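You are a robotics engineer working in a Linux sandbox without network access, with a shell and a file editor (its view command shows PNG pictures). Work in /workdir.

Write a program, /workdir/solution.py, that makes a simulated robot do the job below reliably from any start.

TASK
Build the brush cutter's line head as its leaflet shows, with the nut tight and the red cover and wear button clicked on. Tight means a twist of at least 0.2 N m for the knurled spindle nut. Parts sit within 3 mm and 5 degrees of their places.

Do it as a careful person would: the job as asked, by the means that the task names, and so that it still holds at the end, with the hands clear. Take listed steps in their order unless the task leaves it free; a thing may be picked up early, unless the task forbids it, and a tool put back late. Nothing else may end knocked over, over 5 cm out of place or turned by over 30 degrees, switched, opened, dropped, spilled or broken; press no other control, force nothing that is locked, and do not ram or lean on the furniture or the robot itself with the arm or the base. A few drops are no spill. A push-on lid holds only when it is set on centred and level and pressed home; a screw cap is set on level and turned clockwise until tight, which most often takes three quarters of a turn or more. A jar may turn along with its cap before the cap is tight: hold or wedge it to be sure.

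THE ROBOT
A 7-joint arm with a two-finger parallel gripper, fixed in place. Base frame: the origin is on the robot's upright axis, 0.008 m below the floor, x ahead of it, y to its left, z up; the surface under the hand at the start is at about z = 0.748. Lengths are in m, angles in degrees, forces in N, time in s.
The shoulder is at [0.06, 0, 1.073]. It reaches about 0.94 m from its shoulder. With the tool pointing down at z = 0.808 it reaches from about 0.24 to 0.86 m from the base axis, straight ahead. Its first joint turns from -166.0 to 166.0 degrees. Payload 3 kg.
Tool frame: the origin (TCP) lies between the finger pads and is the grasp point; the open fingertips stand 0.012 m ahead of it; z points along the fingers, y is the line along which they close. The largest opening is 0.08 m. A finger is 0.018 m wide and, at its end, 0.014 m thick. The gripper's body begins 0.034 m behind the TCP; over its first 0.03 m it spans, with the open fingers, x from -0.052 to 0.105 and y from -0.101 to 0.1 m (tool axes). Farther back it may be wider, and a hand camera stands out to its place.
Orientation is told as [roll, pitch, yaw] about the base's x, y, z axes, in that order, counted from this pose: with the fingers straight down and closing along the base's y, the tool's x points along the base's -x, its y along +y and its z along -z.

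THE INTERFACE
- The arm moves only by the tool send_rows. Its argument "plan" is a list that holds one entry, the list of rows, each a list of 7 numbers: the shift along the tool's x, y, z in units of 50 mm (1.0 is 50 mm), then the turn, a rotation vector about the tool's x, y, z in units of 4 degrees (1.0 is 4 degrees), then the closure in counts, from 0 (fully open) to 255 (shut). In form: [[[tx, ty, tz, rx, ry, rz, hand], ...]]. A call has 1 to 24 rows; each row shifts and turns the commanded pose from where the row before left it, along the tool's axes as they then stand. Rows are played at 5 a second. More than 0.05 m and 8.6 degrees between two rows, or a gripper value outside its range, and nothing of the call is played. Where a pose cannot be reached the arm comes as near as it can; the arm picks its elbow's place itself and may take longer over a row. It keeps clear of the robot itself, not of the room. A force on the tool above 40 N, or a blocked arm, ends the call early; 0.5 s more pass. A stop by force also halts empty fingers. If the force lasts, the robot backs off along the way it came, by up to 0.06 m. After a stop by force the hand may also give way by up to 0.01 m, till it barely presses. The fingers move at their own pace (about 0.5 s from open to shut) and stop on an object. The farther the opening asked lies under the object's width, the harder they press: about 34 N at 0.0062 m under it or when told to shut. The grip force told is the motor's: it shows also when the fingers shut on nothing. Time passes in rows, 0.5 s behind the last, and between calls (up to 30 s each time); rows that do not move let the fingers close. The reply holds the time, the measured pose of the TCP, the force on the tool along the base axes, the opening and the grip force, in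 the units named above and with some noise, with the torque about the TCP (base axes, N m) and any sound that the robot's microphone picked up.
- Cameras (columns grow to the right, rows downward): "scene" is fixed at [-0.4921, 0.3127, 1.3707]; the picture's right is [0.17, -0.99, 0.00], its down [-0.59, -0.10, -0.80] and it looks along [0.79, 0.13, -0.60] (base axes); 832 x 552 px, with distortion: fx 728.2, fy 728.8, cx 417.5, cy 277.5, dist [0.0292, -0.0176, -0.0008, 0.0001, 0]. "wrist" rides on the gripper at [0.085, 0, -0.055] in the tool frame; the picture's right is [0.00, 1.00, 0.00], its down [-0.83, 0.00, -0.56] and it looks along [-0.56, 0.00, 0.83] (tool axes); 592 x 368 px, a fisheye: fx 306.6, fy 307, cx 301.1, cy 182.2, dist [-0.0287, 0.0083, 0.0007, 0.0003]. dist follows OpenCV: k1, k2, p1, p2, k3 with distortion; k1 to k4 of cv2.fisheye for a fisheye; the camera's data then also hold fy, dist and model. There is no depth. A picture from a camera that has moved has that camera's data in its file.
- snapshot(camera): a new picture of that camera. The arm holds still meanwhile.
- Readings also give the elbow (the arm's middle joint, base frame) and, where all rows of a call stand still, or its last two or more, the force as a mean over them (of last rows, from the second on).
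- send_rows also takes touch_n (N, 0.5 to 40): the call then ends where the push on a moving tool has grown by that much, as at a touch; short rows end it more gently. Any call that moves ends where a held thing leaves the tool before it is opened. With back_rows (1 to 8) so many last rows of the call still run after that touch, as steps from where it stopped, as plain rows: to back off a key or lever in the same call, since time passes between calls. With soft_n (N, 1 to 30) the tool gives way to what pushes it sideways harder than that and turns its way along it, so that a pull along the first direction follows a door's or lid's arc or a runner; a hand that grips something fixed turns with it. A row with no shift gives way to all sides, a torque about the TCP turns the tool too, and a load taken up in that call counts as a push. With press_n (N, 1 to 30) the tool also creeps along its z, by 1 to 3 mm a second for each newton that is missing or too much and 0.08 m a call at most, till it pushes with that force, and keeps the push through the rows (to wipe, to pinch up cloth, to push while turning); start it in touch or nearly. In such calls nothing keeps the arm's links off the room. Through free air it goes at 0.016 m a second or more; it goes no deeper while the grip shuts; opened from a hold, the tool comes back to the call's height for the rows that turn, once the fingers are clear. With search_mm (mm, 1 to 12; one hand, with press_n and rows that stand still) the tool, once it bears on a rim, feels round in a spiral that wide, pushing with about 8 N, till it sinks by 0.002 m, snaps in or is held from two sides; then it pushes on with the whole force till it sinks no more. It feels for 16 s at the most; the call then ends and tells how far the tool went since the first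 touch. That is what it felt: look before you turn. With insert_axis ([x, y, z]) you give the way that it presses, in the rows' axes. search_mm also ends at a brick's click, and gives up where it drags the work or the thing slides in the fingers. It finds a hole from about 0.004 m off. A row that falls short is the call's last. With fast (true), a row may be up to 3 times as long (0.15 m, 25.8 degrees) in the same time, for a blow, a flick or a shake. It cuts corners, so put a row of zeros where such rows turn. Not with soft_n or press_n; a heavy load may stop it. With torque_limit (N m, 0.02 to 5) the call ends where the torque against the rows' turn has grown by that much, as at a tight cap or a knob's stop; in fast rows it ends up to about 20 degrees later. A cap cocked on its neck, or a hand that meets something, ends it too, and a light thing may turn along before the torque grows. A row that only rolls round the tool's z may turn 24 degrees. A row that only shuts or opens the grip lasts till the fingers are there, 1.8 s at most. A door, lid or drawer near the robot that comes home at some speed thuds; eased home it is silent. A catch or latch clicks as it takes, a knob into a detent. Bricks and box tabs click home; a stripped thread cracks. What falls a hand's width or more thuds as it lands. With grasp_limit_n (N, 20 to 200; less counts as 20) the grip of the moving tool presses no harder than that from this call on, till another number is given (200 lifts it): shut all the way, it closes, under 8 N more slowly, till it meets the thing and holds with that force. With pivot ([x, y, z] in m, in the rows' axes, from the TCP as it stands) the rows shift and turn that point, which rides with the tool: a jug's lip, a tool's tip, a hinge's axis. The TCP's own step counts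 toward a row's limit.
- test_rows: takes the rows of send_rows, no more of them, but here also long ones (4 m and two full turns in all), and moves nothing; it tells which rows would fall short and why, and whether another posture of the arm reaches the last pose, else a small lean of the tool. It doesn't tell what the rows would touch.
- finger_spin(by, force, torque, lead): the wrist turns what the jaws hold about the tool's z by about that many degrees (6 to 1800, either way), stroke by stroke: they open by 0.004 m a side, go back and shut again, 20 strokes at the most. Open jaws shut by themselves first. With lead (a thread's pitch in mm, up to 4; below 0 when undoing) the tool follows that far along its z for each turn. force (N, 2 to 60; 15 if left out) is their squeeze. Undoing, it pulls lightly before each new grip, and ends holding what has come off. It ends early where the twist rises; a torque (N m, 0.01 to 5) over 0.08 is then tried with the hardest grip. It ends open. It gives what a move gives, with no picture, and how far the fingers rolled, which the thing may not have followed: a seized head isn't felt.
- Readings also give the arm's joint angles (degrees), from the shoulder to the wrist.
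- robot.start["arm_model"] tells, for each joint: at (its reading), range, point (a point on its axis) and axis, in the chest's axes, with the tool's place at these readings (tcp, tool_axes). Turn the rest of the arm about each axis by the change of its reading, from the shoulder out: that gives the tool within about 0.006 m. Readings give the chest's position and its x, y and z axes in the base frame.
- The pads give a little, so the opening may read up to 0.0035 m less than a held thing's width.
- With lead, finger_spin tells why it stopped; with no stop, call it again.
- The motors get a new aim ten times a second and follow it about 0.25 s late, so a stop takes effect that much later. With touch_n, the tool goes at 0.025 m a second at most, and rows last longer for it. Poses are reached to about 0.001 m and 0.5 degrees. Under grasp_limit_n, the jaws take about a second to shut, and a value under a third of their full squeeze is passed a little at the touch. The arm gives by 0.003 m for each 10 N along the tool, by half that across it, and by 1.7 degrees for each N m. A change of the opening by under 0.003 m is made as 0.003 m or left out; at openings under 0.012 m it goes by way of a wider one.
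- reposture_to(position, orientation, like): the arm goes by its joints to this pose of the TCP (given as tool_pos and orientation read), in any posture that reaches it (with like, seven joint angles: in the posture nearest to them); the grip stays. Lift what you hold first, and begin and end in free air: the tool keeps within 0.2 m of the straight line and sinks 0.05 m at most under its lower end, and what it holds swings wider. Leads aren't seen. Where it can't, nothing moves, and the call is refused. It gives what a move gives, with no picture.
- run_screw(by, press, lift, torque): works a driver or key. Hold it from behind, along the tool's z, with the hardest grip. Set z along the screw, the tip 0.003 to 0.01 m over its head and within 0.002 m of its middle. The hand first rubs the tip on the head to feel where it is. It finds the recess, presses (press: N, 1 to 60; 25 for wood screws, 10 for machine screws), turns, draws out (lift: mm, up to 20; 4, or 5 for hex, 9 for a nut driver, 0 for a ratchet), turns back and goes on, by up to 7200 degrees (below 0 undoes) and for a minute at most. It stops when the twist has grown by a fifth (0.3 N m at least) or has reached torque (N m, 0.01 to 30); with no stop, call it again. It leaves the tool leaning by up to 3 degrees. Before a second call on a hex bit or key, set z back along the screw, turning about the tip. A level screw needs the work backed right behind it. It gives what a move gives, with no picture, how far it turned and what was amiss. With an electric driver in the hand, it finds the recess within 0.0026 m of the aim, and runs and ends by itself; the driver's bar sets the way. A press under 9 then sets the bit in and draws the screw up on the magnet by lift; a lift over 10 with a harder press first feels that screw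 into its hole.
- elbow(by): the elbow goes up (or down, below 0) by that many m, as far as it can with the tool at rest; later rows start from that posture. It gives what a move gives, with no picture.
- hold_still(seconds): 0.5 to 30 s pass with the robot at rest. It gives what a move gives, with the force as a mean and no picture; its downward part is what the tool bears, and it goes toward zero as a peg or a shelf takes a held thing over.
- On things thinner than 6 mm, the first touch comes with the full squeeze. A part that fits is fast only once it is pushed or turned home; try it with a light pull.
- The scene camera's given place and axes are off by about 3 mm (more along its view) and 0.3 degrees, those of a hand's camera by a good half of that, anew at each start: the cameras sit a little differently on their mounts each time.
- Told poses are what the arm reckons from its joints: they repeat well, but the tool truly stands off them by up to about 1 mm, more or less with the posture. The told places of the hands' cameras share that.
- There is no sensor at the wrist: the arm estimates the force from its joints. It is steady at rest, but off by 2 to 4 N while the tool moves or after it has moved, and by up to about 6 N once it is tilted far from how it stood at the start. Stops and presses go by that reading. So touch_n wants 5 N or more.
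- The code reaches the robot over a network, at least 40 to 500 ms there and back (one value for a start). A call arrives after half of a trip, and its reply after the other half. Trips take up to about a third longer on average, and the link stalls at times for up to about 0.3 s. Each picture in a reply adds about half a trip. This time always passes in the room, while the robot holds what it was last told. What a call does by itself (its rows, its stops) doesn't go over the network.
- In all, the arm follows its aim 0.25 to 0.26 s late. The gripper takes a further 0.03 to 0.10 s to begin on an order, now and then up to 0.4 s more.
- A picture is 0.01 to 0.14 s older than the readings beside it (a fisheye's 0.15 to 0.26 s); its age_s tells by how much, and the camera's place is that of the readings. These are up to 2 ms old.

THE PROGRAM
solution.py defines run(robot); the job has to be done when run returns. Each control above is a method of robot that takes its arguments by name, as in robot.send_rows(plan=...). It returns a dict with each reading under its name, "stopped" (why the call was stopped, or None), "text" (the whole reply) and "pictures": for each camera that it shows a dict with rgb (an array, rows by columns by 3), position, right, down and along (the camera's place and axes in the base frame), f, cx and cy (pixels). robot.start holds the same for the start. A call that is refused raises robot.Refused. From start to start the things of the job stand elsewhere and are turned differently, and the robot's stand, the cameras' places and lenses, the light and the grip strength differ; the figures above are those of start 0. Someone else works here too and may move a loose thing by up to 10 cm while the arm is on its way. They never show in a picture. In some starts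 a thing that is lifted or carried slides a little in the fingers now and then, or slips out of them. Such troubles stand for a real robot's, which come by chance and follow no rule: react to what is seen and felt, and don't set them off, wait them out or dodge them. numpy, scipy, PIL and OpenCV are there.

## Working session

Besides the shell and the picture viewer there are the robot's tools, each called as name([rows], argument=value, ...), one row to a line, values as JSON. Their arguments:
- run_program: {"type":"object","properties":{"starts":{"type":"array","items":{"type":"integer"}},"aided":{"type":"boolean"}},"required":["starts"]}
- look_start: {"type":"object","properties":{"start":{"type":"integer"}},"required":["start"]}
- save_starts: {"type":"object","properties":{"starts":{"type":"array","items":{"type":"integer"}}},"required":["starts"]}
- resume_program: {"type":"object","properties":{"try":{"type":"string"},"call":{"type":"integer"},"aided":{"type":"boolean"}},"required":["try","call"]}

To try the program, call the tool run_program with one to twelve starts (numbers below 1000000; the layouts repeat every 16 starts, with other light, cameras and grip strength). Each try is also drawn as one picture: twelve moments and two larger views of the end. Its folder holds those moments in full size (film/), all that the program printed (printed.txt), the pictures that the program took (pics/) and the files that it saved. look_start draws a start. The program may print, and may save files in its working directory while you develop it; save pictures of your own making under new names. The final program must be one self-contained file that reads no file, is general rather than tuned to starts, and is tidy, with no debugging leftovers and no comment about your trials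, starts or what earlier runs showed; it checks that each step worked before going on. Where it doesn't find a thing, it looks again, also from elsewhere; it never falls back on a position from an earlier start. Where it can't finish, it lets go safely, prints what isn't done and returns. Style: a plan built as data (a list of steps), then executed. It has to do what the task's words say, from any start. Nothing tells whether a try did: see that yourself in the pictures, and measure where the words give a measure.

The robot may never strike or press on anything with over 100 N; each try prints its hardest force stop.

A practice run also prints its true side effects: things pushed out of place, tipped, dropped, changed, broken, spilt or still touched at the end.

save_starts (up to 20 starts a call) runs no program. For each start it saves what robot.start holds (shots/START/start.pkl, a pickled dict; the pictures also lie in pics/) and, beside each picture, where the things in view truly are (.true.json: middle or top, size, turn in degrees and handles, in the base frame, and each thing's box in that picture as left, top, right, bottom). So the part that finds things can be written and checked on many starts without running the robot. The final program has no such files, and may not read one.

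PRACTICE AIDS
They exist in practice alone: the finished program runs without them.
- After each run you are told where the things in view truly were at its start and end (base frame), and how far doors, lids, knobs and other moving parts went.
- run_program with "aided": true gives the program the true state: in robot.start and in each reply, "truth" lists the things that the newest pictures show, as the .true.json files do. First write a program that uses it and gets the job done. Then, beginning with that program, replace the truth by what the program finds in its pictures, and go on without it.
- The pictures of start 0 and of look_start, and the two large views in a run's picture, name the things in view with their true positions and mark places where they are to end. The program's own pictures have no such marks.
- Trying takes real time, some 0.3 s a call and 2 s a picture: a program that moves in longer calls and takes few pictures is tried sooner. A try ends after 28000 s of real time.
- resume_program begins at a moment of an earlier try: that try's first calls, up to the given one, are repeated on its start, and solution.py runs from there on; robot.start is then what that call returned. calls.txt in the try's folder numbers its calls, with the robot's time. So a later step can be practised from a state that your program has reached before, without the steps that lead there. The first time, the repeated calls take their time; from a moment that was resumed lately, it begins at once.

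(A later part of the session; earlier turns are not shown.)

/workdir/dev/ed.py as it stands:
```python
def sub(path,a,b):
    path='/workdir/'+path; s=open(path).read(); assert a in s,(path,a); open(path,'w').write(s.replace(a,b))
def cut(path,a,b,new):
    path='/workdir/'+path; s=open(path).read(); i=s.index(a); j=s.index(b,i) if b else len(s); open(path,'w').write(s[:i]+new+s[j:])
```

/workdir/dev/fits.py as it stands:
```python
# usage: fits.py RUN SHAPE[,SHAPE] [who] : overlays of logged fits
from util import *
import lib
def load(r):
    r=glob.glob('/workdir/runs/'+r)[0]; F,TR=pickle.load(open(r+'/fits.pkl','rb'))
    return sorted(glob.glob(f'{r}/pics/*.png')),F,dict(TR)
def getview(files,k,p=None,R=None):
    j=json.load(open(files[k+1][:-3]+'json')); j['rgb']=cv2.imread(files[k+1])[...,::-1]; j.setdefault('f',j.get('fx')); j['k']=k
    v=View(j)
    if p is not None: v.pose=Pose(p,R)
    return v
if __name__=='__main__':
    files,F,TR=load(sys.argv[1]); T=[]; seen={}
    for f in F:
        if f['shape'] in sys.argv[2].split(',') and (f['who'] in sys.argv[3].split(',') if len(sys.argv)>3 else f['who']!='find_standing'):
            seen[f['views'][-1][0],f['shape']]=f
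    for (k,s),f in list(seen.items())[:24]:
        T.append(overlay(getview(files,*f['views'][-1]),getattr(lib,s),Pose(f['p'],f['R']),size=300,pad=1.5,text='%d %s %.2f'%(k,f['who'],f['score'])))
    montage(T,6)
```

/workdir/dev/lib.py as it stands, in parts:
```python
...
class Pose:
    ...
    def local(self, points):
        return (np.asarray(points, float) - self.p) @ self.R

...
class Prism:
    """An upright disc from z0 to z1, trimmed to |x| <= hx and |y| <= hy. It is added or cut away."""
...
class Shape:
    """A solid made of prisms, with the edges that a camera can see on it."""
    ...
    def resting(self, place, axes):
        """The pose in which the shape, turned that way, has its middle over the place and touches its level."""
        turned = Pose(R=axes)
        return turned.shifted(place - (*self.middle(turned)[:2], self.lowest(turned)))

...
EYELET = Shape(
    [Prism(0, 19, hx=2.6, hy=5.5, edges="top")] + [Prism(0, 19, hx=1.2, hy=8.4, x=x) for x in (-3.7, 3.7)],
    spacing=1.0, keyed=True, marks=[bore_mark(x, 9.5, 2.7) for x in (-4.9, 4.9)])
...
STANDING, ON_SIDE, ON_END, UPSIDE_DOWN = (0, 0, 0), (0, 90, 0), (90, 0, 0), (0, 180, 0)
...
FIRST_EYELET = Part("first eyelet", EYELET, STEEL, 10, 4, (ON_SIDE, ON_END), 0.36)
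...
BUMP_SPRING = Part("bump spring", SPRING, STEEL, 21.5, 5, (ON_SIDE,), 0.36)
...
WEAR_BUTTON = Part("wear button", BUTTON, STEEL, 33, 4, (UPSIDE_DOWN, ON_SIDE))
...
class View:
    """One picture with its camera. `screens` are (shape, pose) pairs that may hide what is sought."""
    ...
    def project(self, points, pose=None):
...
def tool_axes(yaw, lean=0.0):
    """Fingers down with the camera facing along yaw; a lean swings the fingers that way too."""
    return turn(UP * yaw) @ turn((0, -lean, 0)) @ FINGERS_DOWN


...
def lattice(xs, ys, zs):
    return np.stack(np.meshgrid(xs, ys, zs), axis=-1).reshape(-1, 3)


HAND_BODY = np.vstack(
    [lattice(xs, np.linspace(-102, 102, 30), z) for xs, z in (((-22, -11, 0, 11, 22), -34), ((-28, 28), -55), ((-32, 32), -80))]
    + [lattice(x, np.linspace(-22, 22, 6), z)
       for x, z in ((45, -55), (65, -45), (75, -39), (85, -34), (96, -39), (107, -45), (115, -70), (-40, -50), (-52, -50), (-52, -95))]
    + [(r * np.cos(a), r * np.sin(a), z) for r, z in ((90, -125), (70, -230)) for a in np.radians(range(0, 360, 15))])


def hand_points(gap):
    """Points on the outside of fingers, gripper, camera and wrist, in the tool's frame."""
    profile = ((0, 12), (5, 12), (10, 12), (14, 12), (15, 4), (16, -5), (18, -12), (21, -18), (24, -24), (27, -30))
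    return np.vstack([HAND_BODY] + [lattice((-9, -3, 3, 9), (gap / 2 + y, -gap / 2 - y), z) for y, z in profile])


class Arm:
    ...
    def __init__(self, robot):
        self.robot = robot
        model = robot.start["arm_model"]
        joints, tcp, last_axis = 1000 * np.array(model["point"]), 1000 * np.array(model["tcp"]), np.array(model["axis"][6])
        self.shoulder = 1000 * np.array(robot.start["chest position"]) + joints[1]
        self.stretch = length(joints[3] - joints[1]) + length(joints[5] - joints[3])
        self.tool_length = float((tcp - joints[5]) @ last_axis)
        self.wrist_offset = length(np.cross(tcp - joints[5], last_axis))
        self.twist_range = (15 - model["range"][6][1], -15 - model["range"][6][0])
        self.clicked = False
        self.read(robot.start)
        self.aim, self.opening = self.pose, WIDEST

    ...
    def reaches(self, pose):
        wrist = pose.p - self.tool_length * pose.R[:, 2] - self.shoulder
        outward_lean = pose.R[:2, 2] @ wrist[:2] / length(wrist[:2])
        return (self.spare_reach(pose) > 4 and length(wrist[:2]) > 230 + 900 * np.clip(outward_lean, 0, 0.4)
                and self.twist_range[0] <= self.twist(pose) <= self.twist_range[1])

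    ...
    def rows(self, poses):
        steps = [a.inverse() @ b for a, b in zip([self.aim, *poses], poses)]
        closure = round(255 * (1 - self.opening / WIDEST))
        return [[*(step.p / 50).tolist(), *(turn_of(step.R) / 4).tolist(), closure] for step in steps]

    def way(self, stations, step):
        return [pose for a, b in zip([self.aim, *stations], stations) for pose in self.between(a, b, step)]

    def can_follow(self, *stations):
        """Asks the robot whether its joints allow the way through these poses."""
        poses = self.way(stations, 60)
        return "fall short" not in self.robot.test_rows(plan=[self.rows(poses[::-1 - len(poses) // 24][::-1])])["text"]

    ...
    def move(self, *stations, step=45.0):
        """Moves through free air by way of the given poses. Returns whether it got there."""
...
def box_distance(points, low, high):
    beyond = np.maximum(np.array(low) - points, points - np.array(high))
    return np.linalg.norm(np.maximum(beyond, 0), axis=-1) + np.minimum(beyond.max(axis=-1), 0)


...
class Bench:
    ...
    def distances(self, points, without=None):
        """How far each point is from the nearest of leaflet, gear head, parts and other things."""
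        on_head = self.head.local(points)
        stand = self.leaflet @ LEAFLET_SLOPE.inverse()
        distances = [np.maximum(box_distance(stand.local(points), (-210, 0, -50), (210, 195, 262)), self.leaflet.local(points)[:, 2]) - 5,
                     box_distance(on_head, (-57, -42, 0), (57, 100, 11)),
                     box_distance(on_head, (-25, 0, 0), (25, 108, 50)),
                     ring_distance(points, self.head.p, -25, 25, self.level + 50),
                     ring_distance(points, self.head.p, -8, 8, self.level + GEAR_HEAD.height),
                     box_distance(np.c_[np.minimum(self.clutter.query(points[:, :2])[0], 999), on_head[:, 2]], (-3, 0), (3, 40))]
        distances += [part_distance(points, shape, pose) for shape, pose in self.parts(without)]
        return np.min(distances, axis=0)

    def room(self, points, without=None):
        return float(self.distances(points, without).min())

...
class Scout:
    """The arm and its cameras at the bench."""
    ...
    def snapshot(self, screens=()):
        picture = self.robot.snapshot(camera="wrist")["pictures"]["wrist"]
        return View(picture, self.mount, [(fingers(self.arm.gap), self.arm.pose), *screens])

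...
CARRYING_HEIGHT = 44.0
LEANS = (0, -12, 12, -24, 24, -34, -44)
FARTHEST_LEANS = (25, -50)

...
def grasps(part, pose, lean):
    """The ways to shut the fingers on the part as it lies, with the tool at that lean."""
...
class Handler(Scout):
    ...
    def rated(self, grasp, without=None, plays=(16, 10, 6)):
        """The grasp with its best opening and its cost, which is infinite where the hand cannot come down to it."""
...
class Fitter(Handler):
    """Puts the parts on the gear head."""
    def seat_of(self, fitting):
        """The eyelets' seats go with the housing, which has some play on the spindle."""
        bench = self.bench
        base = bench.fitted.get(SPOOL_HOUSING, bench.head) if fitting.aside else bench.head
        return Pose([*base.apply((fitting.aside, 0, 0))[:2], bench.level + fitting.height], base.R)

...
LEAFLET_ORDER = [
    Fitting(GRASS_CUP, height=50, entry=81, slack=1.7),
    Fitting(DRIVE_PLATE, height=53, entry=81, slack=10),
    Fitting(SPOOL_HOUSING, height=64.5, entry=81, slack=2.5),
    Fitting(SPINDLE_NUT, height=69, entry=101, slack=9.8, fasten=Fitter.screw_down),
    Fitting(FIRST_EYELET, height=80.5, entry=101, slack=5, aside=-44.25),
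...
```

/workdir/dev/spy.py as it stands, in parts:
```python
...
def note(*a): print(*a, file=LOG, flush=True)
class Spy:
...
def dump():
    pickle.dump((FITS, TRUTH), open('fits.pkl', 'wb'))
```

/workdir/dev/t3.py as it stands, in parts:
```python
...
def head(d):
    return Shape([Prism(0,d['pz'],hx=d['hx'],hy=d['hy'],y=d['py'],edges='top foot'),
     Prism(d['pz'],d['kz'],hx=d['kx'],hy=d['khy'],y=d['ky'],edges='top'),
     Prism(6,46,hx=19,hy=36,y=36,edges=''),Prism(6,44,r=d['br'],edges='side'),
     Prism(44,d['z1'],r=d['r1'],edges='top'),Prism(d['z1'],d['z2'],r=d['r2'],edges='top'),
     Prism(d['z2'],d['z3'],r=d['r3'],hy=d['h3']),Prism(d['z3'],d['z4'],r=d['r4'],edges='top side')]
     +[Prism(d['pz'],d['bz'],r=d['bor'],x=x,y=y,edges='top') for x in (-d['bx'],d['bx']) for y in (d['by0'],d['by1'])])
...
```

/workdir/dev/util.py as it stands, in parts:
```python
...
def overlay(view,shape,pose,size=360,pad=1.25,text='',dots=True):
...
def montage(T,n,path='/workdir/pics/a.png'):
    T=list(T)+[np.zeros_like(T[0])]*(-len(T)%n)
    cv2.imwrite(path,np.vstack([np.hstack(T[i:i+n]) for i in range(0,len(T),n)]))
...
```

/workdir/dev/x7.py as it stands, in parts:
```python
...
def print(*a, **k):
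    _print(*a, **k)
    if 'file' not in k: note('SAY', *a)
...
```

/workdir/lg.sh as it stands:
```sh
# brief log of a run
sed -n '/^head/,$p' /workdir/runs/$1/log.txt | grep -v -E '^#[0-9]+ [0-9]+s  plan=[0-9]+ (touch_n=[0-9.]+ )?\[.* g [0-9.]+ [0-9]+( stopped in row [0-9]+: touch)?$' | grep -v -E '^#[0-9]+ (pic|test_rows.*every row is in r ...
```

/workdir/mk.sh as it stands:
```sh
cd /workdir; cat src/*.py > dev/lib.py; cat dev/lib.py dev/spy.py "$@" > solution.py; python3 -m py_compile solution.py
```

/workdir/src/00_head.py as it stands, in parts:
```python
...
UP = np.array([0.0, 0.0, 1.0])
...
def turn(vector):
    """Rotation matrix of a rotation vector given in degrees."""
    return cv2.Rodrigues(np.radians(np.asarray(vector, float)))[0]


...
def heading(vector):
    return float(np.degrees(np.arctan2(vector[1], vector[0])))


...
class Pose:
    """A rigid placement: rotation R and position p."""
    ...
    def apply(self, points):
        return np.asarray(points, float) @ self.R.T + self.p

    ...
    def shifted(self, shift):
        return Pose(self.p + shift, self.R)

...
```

```bash
cd /workdir; for s in 1 2 3 4 5 6; do echo "== $s"; grep -E 'DROP|UNKNOWN|passed its limit' runs/015_start$s/log.txt | cut -c1-200 | head -8; done; echo; sh lg.sh 015_start4 | sed -n '/TAKE first eyelet/,/INSPECT first/p' | grep -v -E 'nut|housing|button' | cut -c1-330 | tail -42
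```

```text
== 1
== 2
DROP grass cup [  25. -200.   43.]
  UNKNOWN grass cup [  25. -200.    6.] tilt 0 pic 24
#121 226s  plan=1 [67.7, 458.4, 766.1] [0.1, -0.3, 23.4] F [0.4, 0.2, -0.6] Tz 0.15 g 4.1 2 stopped in row 1: the force on the tool passed its limit at 40 N
DROP first eyelet [-44.   1. 119.]
  UNKNOWN line eyelet [-74.   5.  10.] tilt 0 pic 55
== 3
DROP drive plate [ -55. -127.   44.]
  UNKNOWN drive plate [ -35. -155.    6.] tilt 0 pic 38
  UNKNOWN line eyelet [-262.  252.   10.] tilt 0 pic 38
== 4
DROP first eyelet [-106.   33.  119.]
  UNKNOWN line eyelet [-149.   58.    9.] tilt 0 pic 64
== 5
== 6

  over 20.8 [ 1.46 11.19]
#240 429s  plan=2 press_n=9 search_mm=4 [538.6, 353.5, 860.4] [0.0, -0.2, 49.4] F [-0.9, 2.0, 8.4] Tz -0.02 g 9.3 40 the tool went since the first touch: [-0.0003, 0.0041, 0.0]
  over 20.6 [-1.16 14.2 ]
SAY Trying to fit the first eyelet: it does not go down on its seat.
TAKE first eyelet [-160.   60.    0.] tilt 0 lean 0 twist 1 w 10 cost 3
  bias 48 0.68 [ 0.23  0.36 -0.13 -0.   -0.08  0.  ] true [-0.2  0.9  0. ] 0
  slip 49 0.65 [-0.24 -0.31 -0.2   0.    0.11 -0.  ] true [-1.3  0.1  0.3] 0
  over 20.6 [0.26 0.49]
#260 467s  plan=2 press_n=9 search_mm=4 [539.8, 347.1, 860.5] [0.1, -0.1, 49.9] F [-2.4, 1.6, 8.6] Tz 0.21 g 9.3 40 the tool went since the first touch: [0.0084, 0.0048, 0.0]
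  over 20.5 [3.82 9.69]
#261 479s  plan=2 press_n=9 search_mm=4 [538.9, 341.1, 857.1] [-0.1, -0.5, 51.0] F [-0.8, -0.4, 1.4] Tz 0.08 g 9.3 40 the tool went since the first touch: [-0.001, -0.006, -0.0036] stopped in row 2: it sank and bears again, or is held from two sides; the commanded pose is now the measured one
  over 17.1 [7.03 4.61]
SAY Trying to fit the first eyelet: it does not go down on its seat.
EXAMINE first eyelet 57 [-159.   60.    9.] 0.51 tilt 0
EXAMINE second eyelet 59 [-222.  121.    9.] 0.52 tilt 0
TAKE first eyelet [-160.   61.   -0.] tilt 0 lean 0 twist 2 w 10 cost 3
  bias 61 0.78 [ 0.45  0.63 -0.39 -0.   -0.05  0.  ] true [-0.3  0.9  0. ] 0
#297 544s  plan=10 [504.0, 407.0, 878.5] [0.2, -0.3, 49.9] F [-1.4, -0.3, 2.5] Tz 0.3 g 0.0 28 heard: thud stopped in row 6: the held thing left the tool; the commanded pose is now the measured one
SAY Trying to fit the first eyelet: it slipped out of the fingers.
DROP first eyelet [-106.   33.  119.]
SEARCH first eyelet
  UNKNOWN line eyelet [-149.   58.    9.] tilt 0 pic 64
EXAMINE first eyelet 66 [-148.   57.    9.] 0.53 tilt 0
TAKE first eyelet [-148.   57.   -0.] tilt 0 lean 0 twist 2 w 10 cost 26
  bias 68 0.66 [-0.26  0.19 -0.08  0.   -0.05  0.  ] true [-1.2  0.6  0. ] 0
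  slip 69 0.63 [-0.01 -0.04  0.26 -0.    0.07 -0.  ] true [-1.2  0.  -0.5] 0
  over 20.3 [-0.45  0.77]
#322 606s  plan=2 press_n=9 search_mm=4 [531.5, 347.2, 860.0] [-0.2, -0.3, 49.2] F [-3.3, -1.6, 9.5] Tz 0.1 g 9.3 40 the tool went since the first touch: [0.001, 0.0046, 0.0]
  over 20.4 [-2.5   5.16]
#323 623s  plan=2 press_n=9 search_mm=4 [535.9, 344.0, 860.0] [0.1, -0.2, 51.9] F [-2.0, 1.0, 10.3] Tz -0.04 g 9.3 40 the tool went since the first touch: [0.0045, -0.0031, 0.0]
  over 20.4 [2.84 5.5 ]
SAY Trying to fit the first eyelet: it does not go down on its seat.
EXAMINE bump spring 77 [ -92. -106.   10.] 0.60 tilt 0
EXAMINE first eyelet 79 [-160.   59.    9.] 0.45 tilt 0
EXAMINE second eyelet 81 [-222.  121.    9.] 0.53 tilt 0
TAKE first eyelet [-160.   60.   -0.] tilt 0 lean 0 twist 3 w 10 cost 3
  bias 83 0.67 [-0.27  0.22  0.21 -0.   -0.08  0.  ] true [-0.8  0.9 -0. ] 0
  slip 84 0.63 [ 0.    0.02  0.32  0.    0.09 -0.  ] true [-1.2  0.4 -0.1] 0
  over 20.7 [0.03 0.29]
#367 706s  plan=2 press_n=9 search_mm=4 [529.4, 341.1, 840.6] [-0.3, 0.3, 50.3] F [-1.1, -0.7, 1.7] Tz 0.24 g 9.3 40 the tool went since the first touch: [-0.0011, -0.0009, -0.02] stopped in row 2: it sank and bears again, or is held from two sides; the commanded pose is now the measured one
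  over 0.6 [-0.23 -0.89]
INSPECT first eyelet 0.74 [-0.24 -0.25 -0.05] -0.8 true (array([-0.4,  0.1,  0.5]), 0)
```

```bash
cd /workdir && cat > /tmp/o.py <<'EOF'
import glob,re,sys
for r in sorted(glob.glob('/workdir/runs/'+sys.argv[1])):
    cur=None;out=[]
    for l in open(r+'/log.txt'):
        if l.startswith('TAKE'): cur=l[5:].split(' [')[0]; 
        if cur and sys.argv[2] in cur:
            if l.startswith('TAKE'): out.append('\n   '+cur[:3]+' tw'+l.split('twist')[1].split()[0])
            if l.startswith('  bias'): out.append('b'+l.split('[')[1].split()[2])
            if l.startswith('  over') and out[-1]!=re.sub(' +',' ',l[7:].strip()): out.append(re.sub(' +',' ',l[7:].strip()))
            if l.startswith('INSPECT') and sys.argv[2] in l: out.append('=> ['+re.sub(' +',' ',l.split('[')[1].split('true')[0].strip()))
    print(r[-10:],*[x for x in ' '.join(out).split('\n') if '[' in x],sep='\n')
EOF
python3 /tmp/o.py '01[345]*' eyelet | grep -B1 '^  '| grep -v '^--'; python3 /tmp/o.py '01[345]*' plate;  sh lg.sh 015_start2 | grep -B3 -A6 'passed its' | cut -c1-250; grep -B4 -A3 'did not get round' runs/015_start5/log.txt | cut -c1-200
```

```text
013_start0
   fir tw90 b0.31 -1.0 [-0.22 -0.1 ] => [-0.22 0.65 -1.84] -0.4 
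   sec tw35 b0.07 18.6 [-0.07 -0.18] -1.0 [ 0.51 -1.39] => [0.66 -0.1 -2.21] -2.3
014_start0
   fir tw90 b-0.14 20.1 [-0.17 0.39] -0.1 [ 0.07 -0.82] => [0.23 0.36 -0.94] 0.1 
   sec tw35 b0.72 19.8 [0.12 0.09] 0.8 [0.5 1.04] => [0.69 0.25 -0.81] -1.1
014_start4
   fir tw-56 b-0.25 0.2 [-0.12 0.34] => [0.06 0.68 -0.4 ] -0.5 
   sec tw16 b0.35 20.0 [-0.56 0.35] 0.1 [ 0.2 -0.75] => [0.09 -0.63 -0.48] -1.0
015_start2
   fir tw52 b-0.74 => [-1.01 0.98 7.89] 3.2
015_start4
   fir tw-14 b0.2 20.5 [0.55 0.1 ] 20.8 [ 1.46 11.19] 20.6 [-1.16 14.2 ] 
   fir tw1 b-0.13 20.6 [0.26 0.49] 20.5 [3.82 9.69] 17.1 [7.03 4.61] 
   fir tw2 b-0.08 20.3 [-0.45 0.77] 20.4 [-2.5 5.16] 20.4 [2.84 5.5 ] 
   fir tw3 b0.21 20.7 [0.03 0.29] 0.6 [-0.23 -0.89] => [-0.24 -0.25 -0.05] -0.8 
   sec tw16 b-0.39 20.6 [ 0.21 -0.08] 0.6 [-0.58 -0.45] => [-0.54 0.28 0.06] -1.4
015_start5
   fir tw0 b0.25 0.3 [-0.36 -0.03] => [0.15 0.18 0.46] -0.3 
   sec tw-19 b0.15 20.7 [0.38 0.32] 20.6 [-1.45 10.05] 20.6 [-1.87 11.85] 
   sec tw32 b0.32 20.3 [0.43 0.29] 0.5 [-0.73 -0.42] => [-0.24 -0.08 -0.16] -0.2
013_start0
   dri tw34 b-0.06 4.4 [-0.03 -0.53] => [-0.48 -0.37 0.33] -1.3
013_start1
   dri tw10 b-0.33 8.5 [ 0.12 -0.5 ] => [-0.21 -0.32 0.11] 2.7
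014_start0
   dri tw42 b-0.13 13.0 [ 0.2 -0.5] 4.7 [-0.04 -1.08] => [-0.06 -1.01 0.06] -0.3
014_start4
   dri tw-75 b0.31 5.4 [0.01 0.03] => [0.56 -0.48 0.66] -1.6
014_start5
   dri tw-83 b-0.54 3.5 [-0.11 0.2 ] => [-0.54 -0.38 0.37] -0.4
015_start1
   dri tw19 b-0.14 4.0 [ 0.27 -0.86] => [-0.98 -0.32 -0.31] -1.7
015_start2
   dri tw-57 b0.08 4.2 [-0.26 0.58] => [-0.2 0.14 0.33] 3.3
015_start3
   dri tw16 b-0.27 4.2 [ 0.32 -0.08] => [-0.06 -0.49 0.78] -2.6
015_start4
   dri tw-74 b0.14 15.5 [-0.78 1.11] 4.7 [-0.18 -0.21] => [0.42 -0.3 0.73] 1.6
015_start5
   dri tw-83 b-0.2 5.3 [0.2 0.78] => [0.28 -0.51 0.65] 0.2
015_start6
   dri tw2 b-0.34 4.7 [ 0.31 -0.02] => [0.32 -0.04 0.38] 5.9 => [0.24 0.08 0.2 ] 2.2 => [0.2 -0.1 0.41] 1.6 => [0.07 -0.37 0.54] 0.1
TAKE line spool [ 29. -87.  -0.] tilt 0 lean 0 twist 1 w 36 cost 0
  bias 36 0.66 [-0.34  0.24 -0.07  0.    0.02  0.  ] true [-0.4 -0.2 -0.1] 0
TAKE spool housing [-277.  -81.    0.] tilt 0 lean 0 twist -64 w 4 cost 10
#121 226s  plan=1 [67.7, 458.4, 766.1] [0.1, -0.3, 23.4] F [0.4, 0.2, -0.6] Tz 0.15 g 4.1 2 stopped in row 1: the force on the tool passed its limit at 40 N
  bias 38 0.38 [-0.63 -0.42  0.03 -0.   -0.26  0.  ] true [-1.8  1.3  0.2] 0
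  slip 39 0.39 [ 0.12  0.57  0.51  0.   -0.   -0.  ] true [-1.5  1.3  0.1] 0
  over 15.1 [ 0.35 -0.33]
#129 254s  plan=2 press_n=9 search_mm=4 [359.9, 543.6, 829.3] [2.2, -1.5, 46.9] F [1.2, 10.0, 5.7] Tz -0.1 g 3.7 41 the tool went since the first touch: [0.0003, -0.0015, -0.003]
  over 0.4 [-0.51 -2.81]
INSPECT spool housing 0.81 [ 0.35 -0.09 -0.23] -1.2 true (array([ 0.8, -0.2,  0.3]), 0)
#351 679s  plan=12 [718.3, 19.8, 819.5] [0.0, -0.2, 0.2] F [-0.4, -0.4, -2.5] Tz 0.14 g 68.8 0
#352 pic 72
#353 681s  plan=2 [718.7, 20.4, 782.7] [0.0, 0.1, 0.2] F [-0.4, 0.3, -2.2] Tz 0.12 g 68.8 0
#354 684s  plan=7 touch_n=7 [719.2, 20.7, 765.1] [0.0, 0.1, 0.2] F [-0.5, -0.2, -0.6] Tz 0.04 g 68.8 0 stopped in row 7: touch
SAY Trying to fit the spool cover: the fingers did not get round it.
#355 685s  plan=1 [719.3, 20.8, 765.1] [0.0, 0.1, 0.2] F [-0.3, -0.3, -1.0] Tz 0.06 g 74.7 0
#356 686s  plan=4 [718.9, 20.7, 810.4] [0.0, 0.0, 0.2] F [-0.6, 0.0, -2.2] Tz 0.04 g 74.7 0
#357 test_rows every row is in reach
```

```bash
cd /workdir && cat > dev/x8.py <<'EOF'
def run(robot):
    robot = Spy(robot); s = Scout(robot); arm = s.arm
    cam = np.array(robot.start['pictures']['scene']['position']) * 1000
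    P = np.array([-60, 400, 1090.]); out = []
    h = heading(P - cam)
    for yaw, lean, op in ((h + 90, 0, 80), (h + 135, 0, 20), (h + 180, 30, 20), (h, -30, 80)):
        arm.opening = op
        R = tool_axes(yaw, lean)
        if yaw == h + 90: R = turn(turn(UP * h) @ (0, 25, 0)) @ R
        arm.move(Pose(P, R))
        v = View(robot.snapshot(camera='scene')['pictures']['scene'])
        im = v.rgb[..., ::-1].copy()
        cv2.imwrite('raw%d.png' % len(out), im)
        out.append((v.picture, arm.pose.p, arm.pose.R, op))
    pickle.dump(out, open('hand.pkl', 'wb'))
EOF
sh mk.sh dev/x8.py
```

```text
(no output)
```

run_program(starts=[0], aided=true)

```text
start 0: the program ran to its end; ended at 16 s after 9 calls; force stops 0; side effects: none; picture: runs/016_start0/film.png
truly, at the start (base frame, m): grass cup middle [0.238, 0.379, 0.754], turned 17.0 degrees; drive plate middle [-0.03, 0.656, 0.754], turned 68.0 degrees; spool housing middle [0.02, 0.451, 0.766], turned 132.0 degrees; line eyelet middle [0.388, 0.59, 0.758], turned 94.0 degrees; line eyelet middle [0.095, 0.751, 0.758], turned -101.0 degrees; bump spring middle [0.432, 0.425, 0.759], turned -51.0 degrees; wound line spool middle [0.355, 0.468, 0.767], turned -177.0 degrees; bump knob middle [0.53, 0.341, 0.762], turned 105.0 degrees; knurled spindle nut middle [0.146, 0.406, 0.759], turned -153.0 degrees; spool cover middle [0.499, 0.515, 0.758], turned -31.0 degrees; wear button middle [0.098, 0.597, 0.756], turned -59.0 degrees
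truly, at the end (base frame, m): grass cup middle [0.238, 0.379, 0.754], turned 17.0 degrees; drive plate middle [-0.03, 0.656, 0.754], turned 68.0 degrees; spool housing middle [0.02, 0.451, 0.766], turned 132.0 degrees; line eyelet middle [0.388, 0.59, 0.758], turned 94.0 degrees; line eyelet middle [0.095, 0.751, 0.758], turned -101.0 degrees; bump spring middle [0.432, 0.425, 0.759], turned -51.0 degrees; wound line spool middle [0.355, 0.468, 0.767], turned -177.0 degrees; bump knob middle [0.53, 0.341, 0.762], turned 105.0 degrees; knurled spindle nut middle [0.146, 0.406, 0.759], turned -153.0 degrees; spool cover middle [0.499, 0.515, 0.758], turned -31.0 degrees; wear button middle [0.098, 0.597, 0.756], turned -59.0 degrees
```

```bash
cd /workdir/dev && cat > t12.py <<'EOF'
from util import *
T=[]
for pic,p,R,op in pickle.load(open('/workdir/runs/016_start0/hand.pkl','rb')):
    v=View(pic); im=cv2.resize((255*(v.rgb[...,::-1]/255)**.6).astype('uint8'),None,fx=1.5,fy=1.5,interpolation=cv2.INTER_CUBIC)
    for q in v.project(Pose(p,R).apply(hand_points(op)))*1.5: cv2.circle(im,(int(q[0]),int(q[1])),1,(0,0,255),-1)
    c=(v.project(Pose(p,R).apply((0,0,-70)))*1.5).astype(int)
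    T.append(cv2.getRectSubPix(im,(620,500),(float(c[0]),float(c[1]))))
montage(T,2)
EOF
python3 t12.py
```

```text
(no output)
```

View /workdir/pics/a.png

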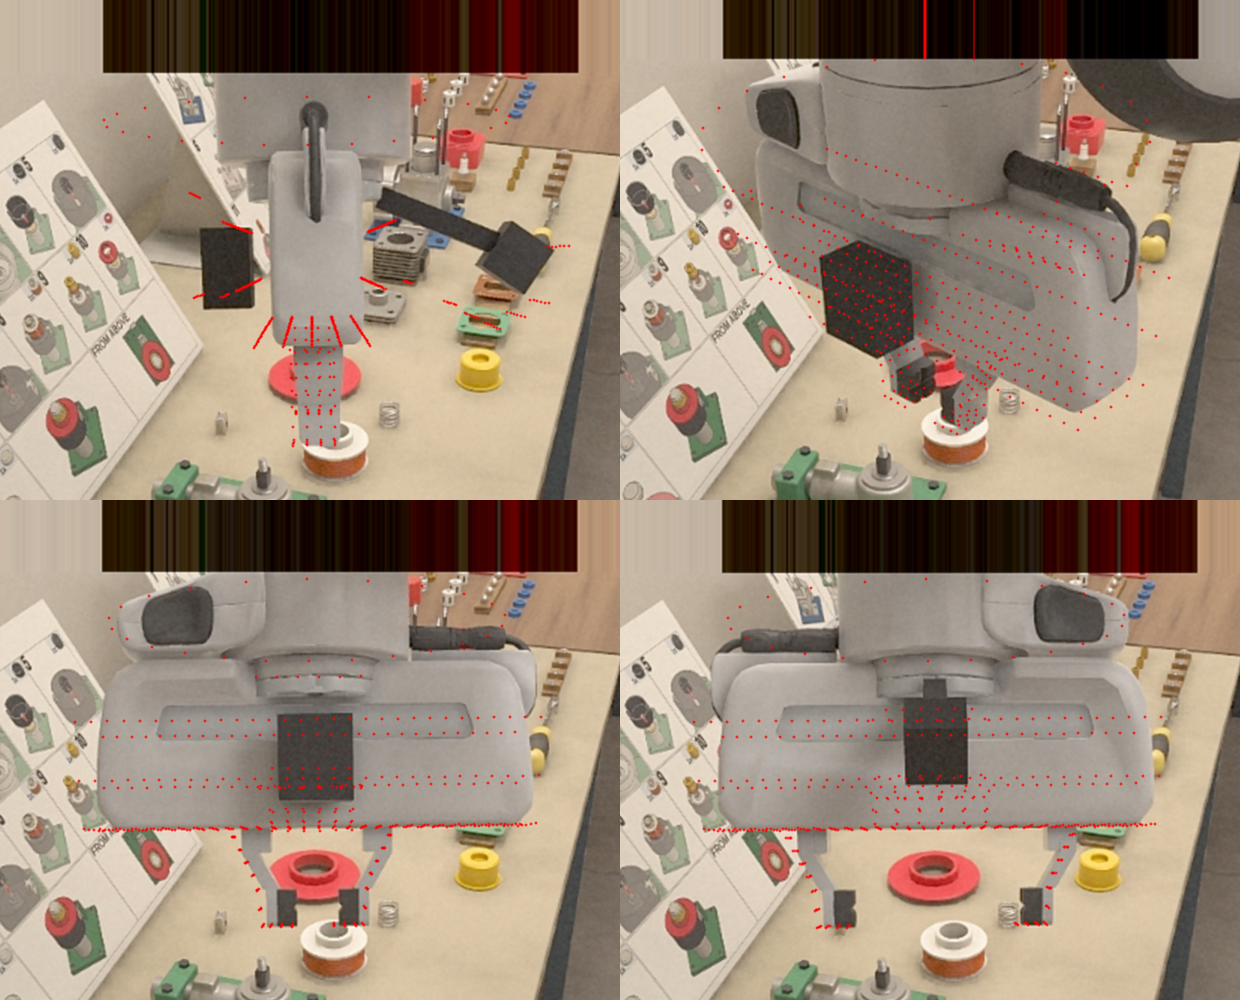

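```bash
cd /workdir/dev && cat > /tmp/e3.py <<'EOF'
import sys; sys.path.insert(0,'/workdir/dev')
from ed import *
cut('src/40_arm.py','HAND_BODY = ','def hand_points','''HAND_BODY = np.vstack(
    [lattice(xs, np.linspace(-102, 102, 30), z) for xs, z in (((-16, -5, 5, 16), -35), ((-19, 19), (-50, -70, -95)))]
    + [lattice(x, (-16, -8, 0, 8, 16), z) for x, z in (((-30, -41), -46), (-52, (-46, -59, -72, -85)))]
    + [lattice(x, (-13, -4, 4, 13), z) for x, z in ((55, -78), (74, -69), (82, -61), (91, -53), (98, -62), (106, -73))]
    + [lattice((-25, 25), (-104, 104), -140)]
    + [(r * np.cos(a), r * np.sin(a), z) for r, z in ((47, -110), (55, -165), (70, -230)) for a in np.radians(range(0, 360, 15))])


''')
sub('src/50_room.py','''                     box_distance(on_head, (-57, -42, 0), (57, 100, 11)),
''','''                     box_distance(on_head, (-56, -41, 0), (56, 99, 6)),
                     box_distance(np.abs(on_head - (0, 28.6, 0)), (40, 54, 0), (50, 64, 11)),
''')
sub('src/70_hand.py','LEANS = (0, -12, 12, -24, 24, -34, -44)\nFARTHEST_LEANS = (25, -50)','LEANS = (0, -12, 12, -24, 24, -36, 36, -48)\nFARTHEST_LEANS = (33, -48)')
EOF
python3 /tmp/e3.py; sh ../build.sh; cat > t13.py <<'EOF'
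from util import *
import lib
def fake(run,s):
    class R: start=pickle.load(open(f'/workdir/shots/{s}/start.pkl','rb'))
    f=Fitter(R); F,_=pickle.load(open(f'/workdir/runs/{run}/fits.pkl','rb'))
    h=[x for x in F if x['shape']=='GEAR_HEAD'][-1]; l=[x for x in F if x['shape']=='LEAFLET'][-1]
    f.bench.head=Pose(h['p'],h['R']); f.bench.leaflet=Pose(l['p'],l['R']); f.arm.can_follow=lambda *a:True
    return f
if __name__=='__main__':
  for s in range(1,7): f=fake(f'015_start{s}',s); print(f.bench.head.local(f.bench.leaflet.p),round(f.bench.leaflet.yaw-f.bench.head.yaw), f.bench.head.local(f.arm.shoulder))
  f=fake('015_start2',2); b=f.bench
  cols=[]
  for part,n,lie,yaws in ((FIRST_EYELET,4,STANDING,(0,22,45,67)),(FIRST_EYELET,4,ON_SIDE,(0,22,45,67)),(BUMP_SPRING,6,ON_SIDE,(0,45,90,135)),(WEAR_BUTTON,10,STANDING,(0,))):
    b.fitted={x.part:f.seat_of(x) for x in LEAFLET_ORDER[2:n]}; rows=[]
    for y in range(150,-100,-15):
        r=''
        for x in range(-105,1,10):
            p=b.head.apply((x,y,0))
            if b.room((p+3*UP)[None])<part.shape.radius-2: r+='#'; continue
            k=0
            for yaw in yaws:
                pose=part.shape.resting(p,b.head.R@turn(UP*yaw)@turn(lie))
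                k+=not any(np.isfinite(f.rated(g,part).cost) for lean in LEANS for g in grasps(part,pose,lean))
            r+=str(k) if k else '.'
        rows.append(r)
    cols.append(rows)
  for y,*r in zip(range(150,-100,-15),*cols): print('%4d'%y,*r,sep='   ')
EOF
time python3 t13.py
```

```text
[  2.54 180.69   4.18] 2 [-135.5  -500.5   330.52]
[ 66.69 139.     3.82] -8 [-259.96 -581.11  336.02]
[ 63.73 172.22   5.67] -3 [-119.39 -558.94  336.81]
[ 59.26 170.31   4.32] -2 [-183.08 -565.03  329.52]
[-19.37 177.18   4.  ] -6 [-165.91 -535.11  329.62]
[-42.87 187.29   4.17] -5 [-146.48 -585.17  342.11]
 150   ###########   ###########   ###########   ###########
 135   33333444444   33334444444   33344444444   .....1#####
 120   24444444444   24444444444   34444444444   ...11111###
 105   22244######   23444######   44444######   ..11#######
  90   33334######   33344######   44444######   ....#######
  75   ...24######   .1234######   23334######   ....#######
  60   ...13######   ...24######   22234######   ....#######
  45   ...13######   ...13######   22233######   ....#######
  30   ...13######   ...14######   22234######   ....#######
  15   ...13######   ..124######   11334######   ....#######
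   0   ...13######   ..114######   11334######   ....#######
 -15   ...14######   ..124######   12334######   ....#######
 -30   ...12######   ..114######   11334######   ....#######
 -45   ...12######   ..123######   11334######   ....#######
 -60   ....2444444   ....3344444   12224444444   .....111###
 -75   .....223344   .....223443   11111334444   .......1111
 -90   ........122   .......1222   11111114333   ...........
real	2m50.710s
user	2m50.371s
sys	0m0.060s
```

```bash
cd /workdir && cat > dev/x8.py <<'EOF'
def run(robot):
    s = Scout(robot); arm = s.arm
    note(robot.start['arm_model']['range'])
    h = 60
    arm.move(Pose([*(arm.shoulder + turn(UP * h) @ (450, 0, 0))[:2], 950], tool_axes(h)))
    why = {}
    for r in (380, 440, 500, 560, 640):
        for lean in (24, 36, -36, -48):
            line = ''
            for yaw in range(-180, 180, 20):
                P = Pose([*(arm.shoulder + turn(UP * h) @ (r, 0, 0))[:2], 765], tool_axes(h + yaw, lean))
                poses = arm.way([P.shifted(40 * UP), P], 60)
                t = robot.test_rows(plan=[arm.rows(poses[::-1 - len(poses) // 24][::-1])])['text']
                ok = 'fall short' not in t
                if not ok: why[r, lean, yaw] = t
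                line += '.' if ok and arm.reaches(P) else 'o' if ok else 'X' if arm.reaches(P) else 'x'
            note('%d %3d' % (r, lean), line)
    for k in list(why)[::max(1, len(why) // 8)]: note(k, why[k][:300].replace('\n', ' '))
EOF
sh mk.sh dev/x8.py
```

```text
(no output)
```

run_program(starts=[0], aided=true)

```text
start 0: the program ran to its end; ended at 68 s after 361 calls; force stops 0; side effects: none; picture: runs/017_start0/film.png
truly, at the start (base frame, m): grass cup middle [0.238, 0.379, 0.754], turned 17.0 degrees; drive plate middle [-0.03, 0.656, 0.754], turned 68.0 degrees; spool housing middle [0.02, 0.451, 0.766], turned 132.0 degrees; line eyelet middle [0.388, 0.59, 0.758], turned 94.0 degrees; line eyelet middle [0.095, 0.751, 0.758], turned -101.0 degrees; bump spring middle [0.432, 0.425, 0.759], turned -51.0 degrees; wound line spool middle [0.355, 0.468, 0.767], turned -177.0 degrees; bump knob middle [0.53, 0.341, 0.762], turned 105.0 degrees; knurled spindle nut middle [0.146, 0.406, 0.759], turned -153.0 degrees; spool cover middle [0.499, 0.515, 0.758], turned -31.0 degrees; wear button middle [0.098, 0.597, 0.756], turned -59.0 degrees
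truly, at the end (base frame, m): grass cup middle [0.238, 0.379, 0.754], turned 17.0 degrees; drive plate middle [-0.03, 0.656, 0.754], turned 68.0 degrees; spool housing middle [0.02, 0.451, 0.766], turned 132.0 degrees; line eyelet middle [0.388, 0.59, 0.758], turned 94.0 degrees; line eyelet middle [0.095, 0.751, 0.758], turned -101.0 degrees; bump spring middle [0.432, 0.425, 0.759], turned -51.0 degrees; wound line spool middle [0.355, 0.468, 0.767], turned -177.0 degrees; bump knob middle [0.53, 0.341, 0.762], turned 105.0 degrees; knurled spindle nut middle [0.146, 0.406, 0.759], turned -153.0 degrees; spool cover middle [0.499, 0.515, 0.758], turned -31.0 degrees; wear button middle [0.098, 0.597, 0.756], turned -59.0 degrees; line head leaflet middle [0.344, 0.768, 0.881], turned -5.0 degrees; base gasket middle [0.634, 0.343, 0.764], turned -7.0 degrees; cylinder head middle [0.664, 0.47, 0.762], turned -7.0 degrees
```

```bash
cd /workdir && cat runs/017_start0/log.txt
```

```text
[[-164.0, 164.0], [-99.0, 99.0], [-164.0, 164.0], [6.0, 174.0], [-164.0, 164.0], [-33.0, 179.0], [-209.0, 119.0]]
380  24 .ooo...ooooo......
380  36 .ooxXXxoooooo.....
380 -36 xooo...........ooo
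380 -48 xooo............oo
440  24 .ooo...ooooo......
440  36 .ooo...ooooo......
440 -36 xooo............oo
440 -48 xooo............oo
500  24 .ooo...ooooo......
500  36 .ooo...ooooo......
500 -36 oooo............oo
500 -48 oooo............oo
560  24 .ooo....ooo.......
560  36 .ooo...ooooo......
560 -36 oooo............oo
560 -48 oooo............oo
640  24 .ooo....ooo.......
640  36 .ooo...ooooo......
640 -36 oooo............oo
640 -48 oooo....xxx.....oo
(380, 36, -120) would fall short: row 16, 17 (row 16: the arm would meet the robot's body; short by 0.003 m and 2.0 degrees; another posture of the arm reaches the last pose)
(380, 36, -100) would fall short: row 15 (row 15: the arm would meet the robot's body; short by 0.01 m and 7.0 degrees; another posture of the arm reaches the last pose)
(380, 36, -80) would fall short: row 12 (row 12: the arm would meet the robot's body; short by 0.012 m and 6.0 degrees; another posture of the arm reaches the last pose)
(380, 36, -60) would fall short: row 10, 11 (row 10: the arm would meet the robot's body; short by 0.016 m and 7.0 degrees; another posture of the arm reaches the last pose)
(380, -36, -180) would fall short: row 11, 12, 13 (row 11: joint 6 at its end (1 is at the shoulder); short by 0.011 m and 11.0 degrees; another posture of the arm reaches the last pose)
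(380, -48, -180) would fall short: row 13 (row 13: joint 5 at its end (1 is at the shoulder); short by 0.042 m and 7.0 degrees; no clear posture reaches the last pose from here; it does with the tool turned by [5.0, 9.0, 11.0] degrees about the base axes)
(440, -36, -180) would fall short: row 12, 13 (row 12: joint 6 at its end (1 is at the shoulder); short by 0.013 m and 14.0 degrees; another posture of the arm reaches the last pose)
(440, -48, -180) would fall short: row 13 (row 13: joint 5 at its end (1 is at the shoulder); short by 0.019 m and 3.0 degrees; no clear posture reaches the last pose from here; it does with the tool turned by [5.0, 9.0, 11.0] degrees about the base axes)
(640, -48, -20) would fall short: row 7, 8 (row 7: the arm is stretched; short by 0.006 m and 1.0 degrees; no clear posture reaches the last pose from here; it does with the tool turned by [24.0, -7.0, -16.0] degrees about the base axes)
(640, -48, 0) would fall short: row 7, 8 (row 7: the arm is stretched; short by 0.012 m and 2.0 degrees; no clear posture reaches the last pose from here; it does with the tool turned by [25.0, 2.0, -16.0] degrees about the base axes)
(640, -48, 20) would fall short: row 7, 8 (row 7: the arm is stretched; short by 0.006 m and 1.0 degrees; no clear posture reaches the last pose from here; it does with the tool turned by [30.0, -5.0, 0.0] degrees about the base axes)
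```

```bash
cd /workdir/dev && cat > t14.py <<'EOF'
from fits import *
files,F,TR=load('015_start5'); T=[]
G=[f for f in F if f['shape']=='GEAR_HEAD'][-9:]
S=Shape([Prism(0,46,hx=19,hy=54,y=54,edges='top'),Prism(0,41,hx=25,hy=11,y=82,edges='top')])
for f in (G[1],G[2],G[3]):
    T.append(overlay(getview(files,*f['views'][-1]),S,Pose(f['p'],f['R']),size=420,pad=1.4))
E=[f for f in F if f['shape']=='EYELET' and f['who'] in('fit_near','slip_in')]
for f in E[-4:-1]:
    T.append(overlay(getview(files,*f['views'][-1]),EYELET,Pose(f['p'],f['R']),size=420,pad=1.6 if len(T)<5 else 4.5,text=str(f['views'][-1][0])))
montage(T,3)
EOF
python3 t14.py
```

```text
(no output)
```

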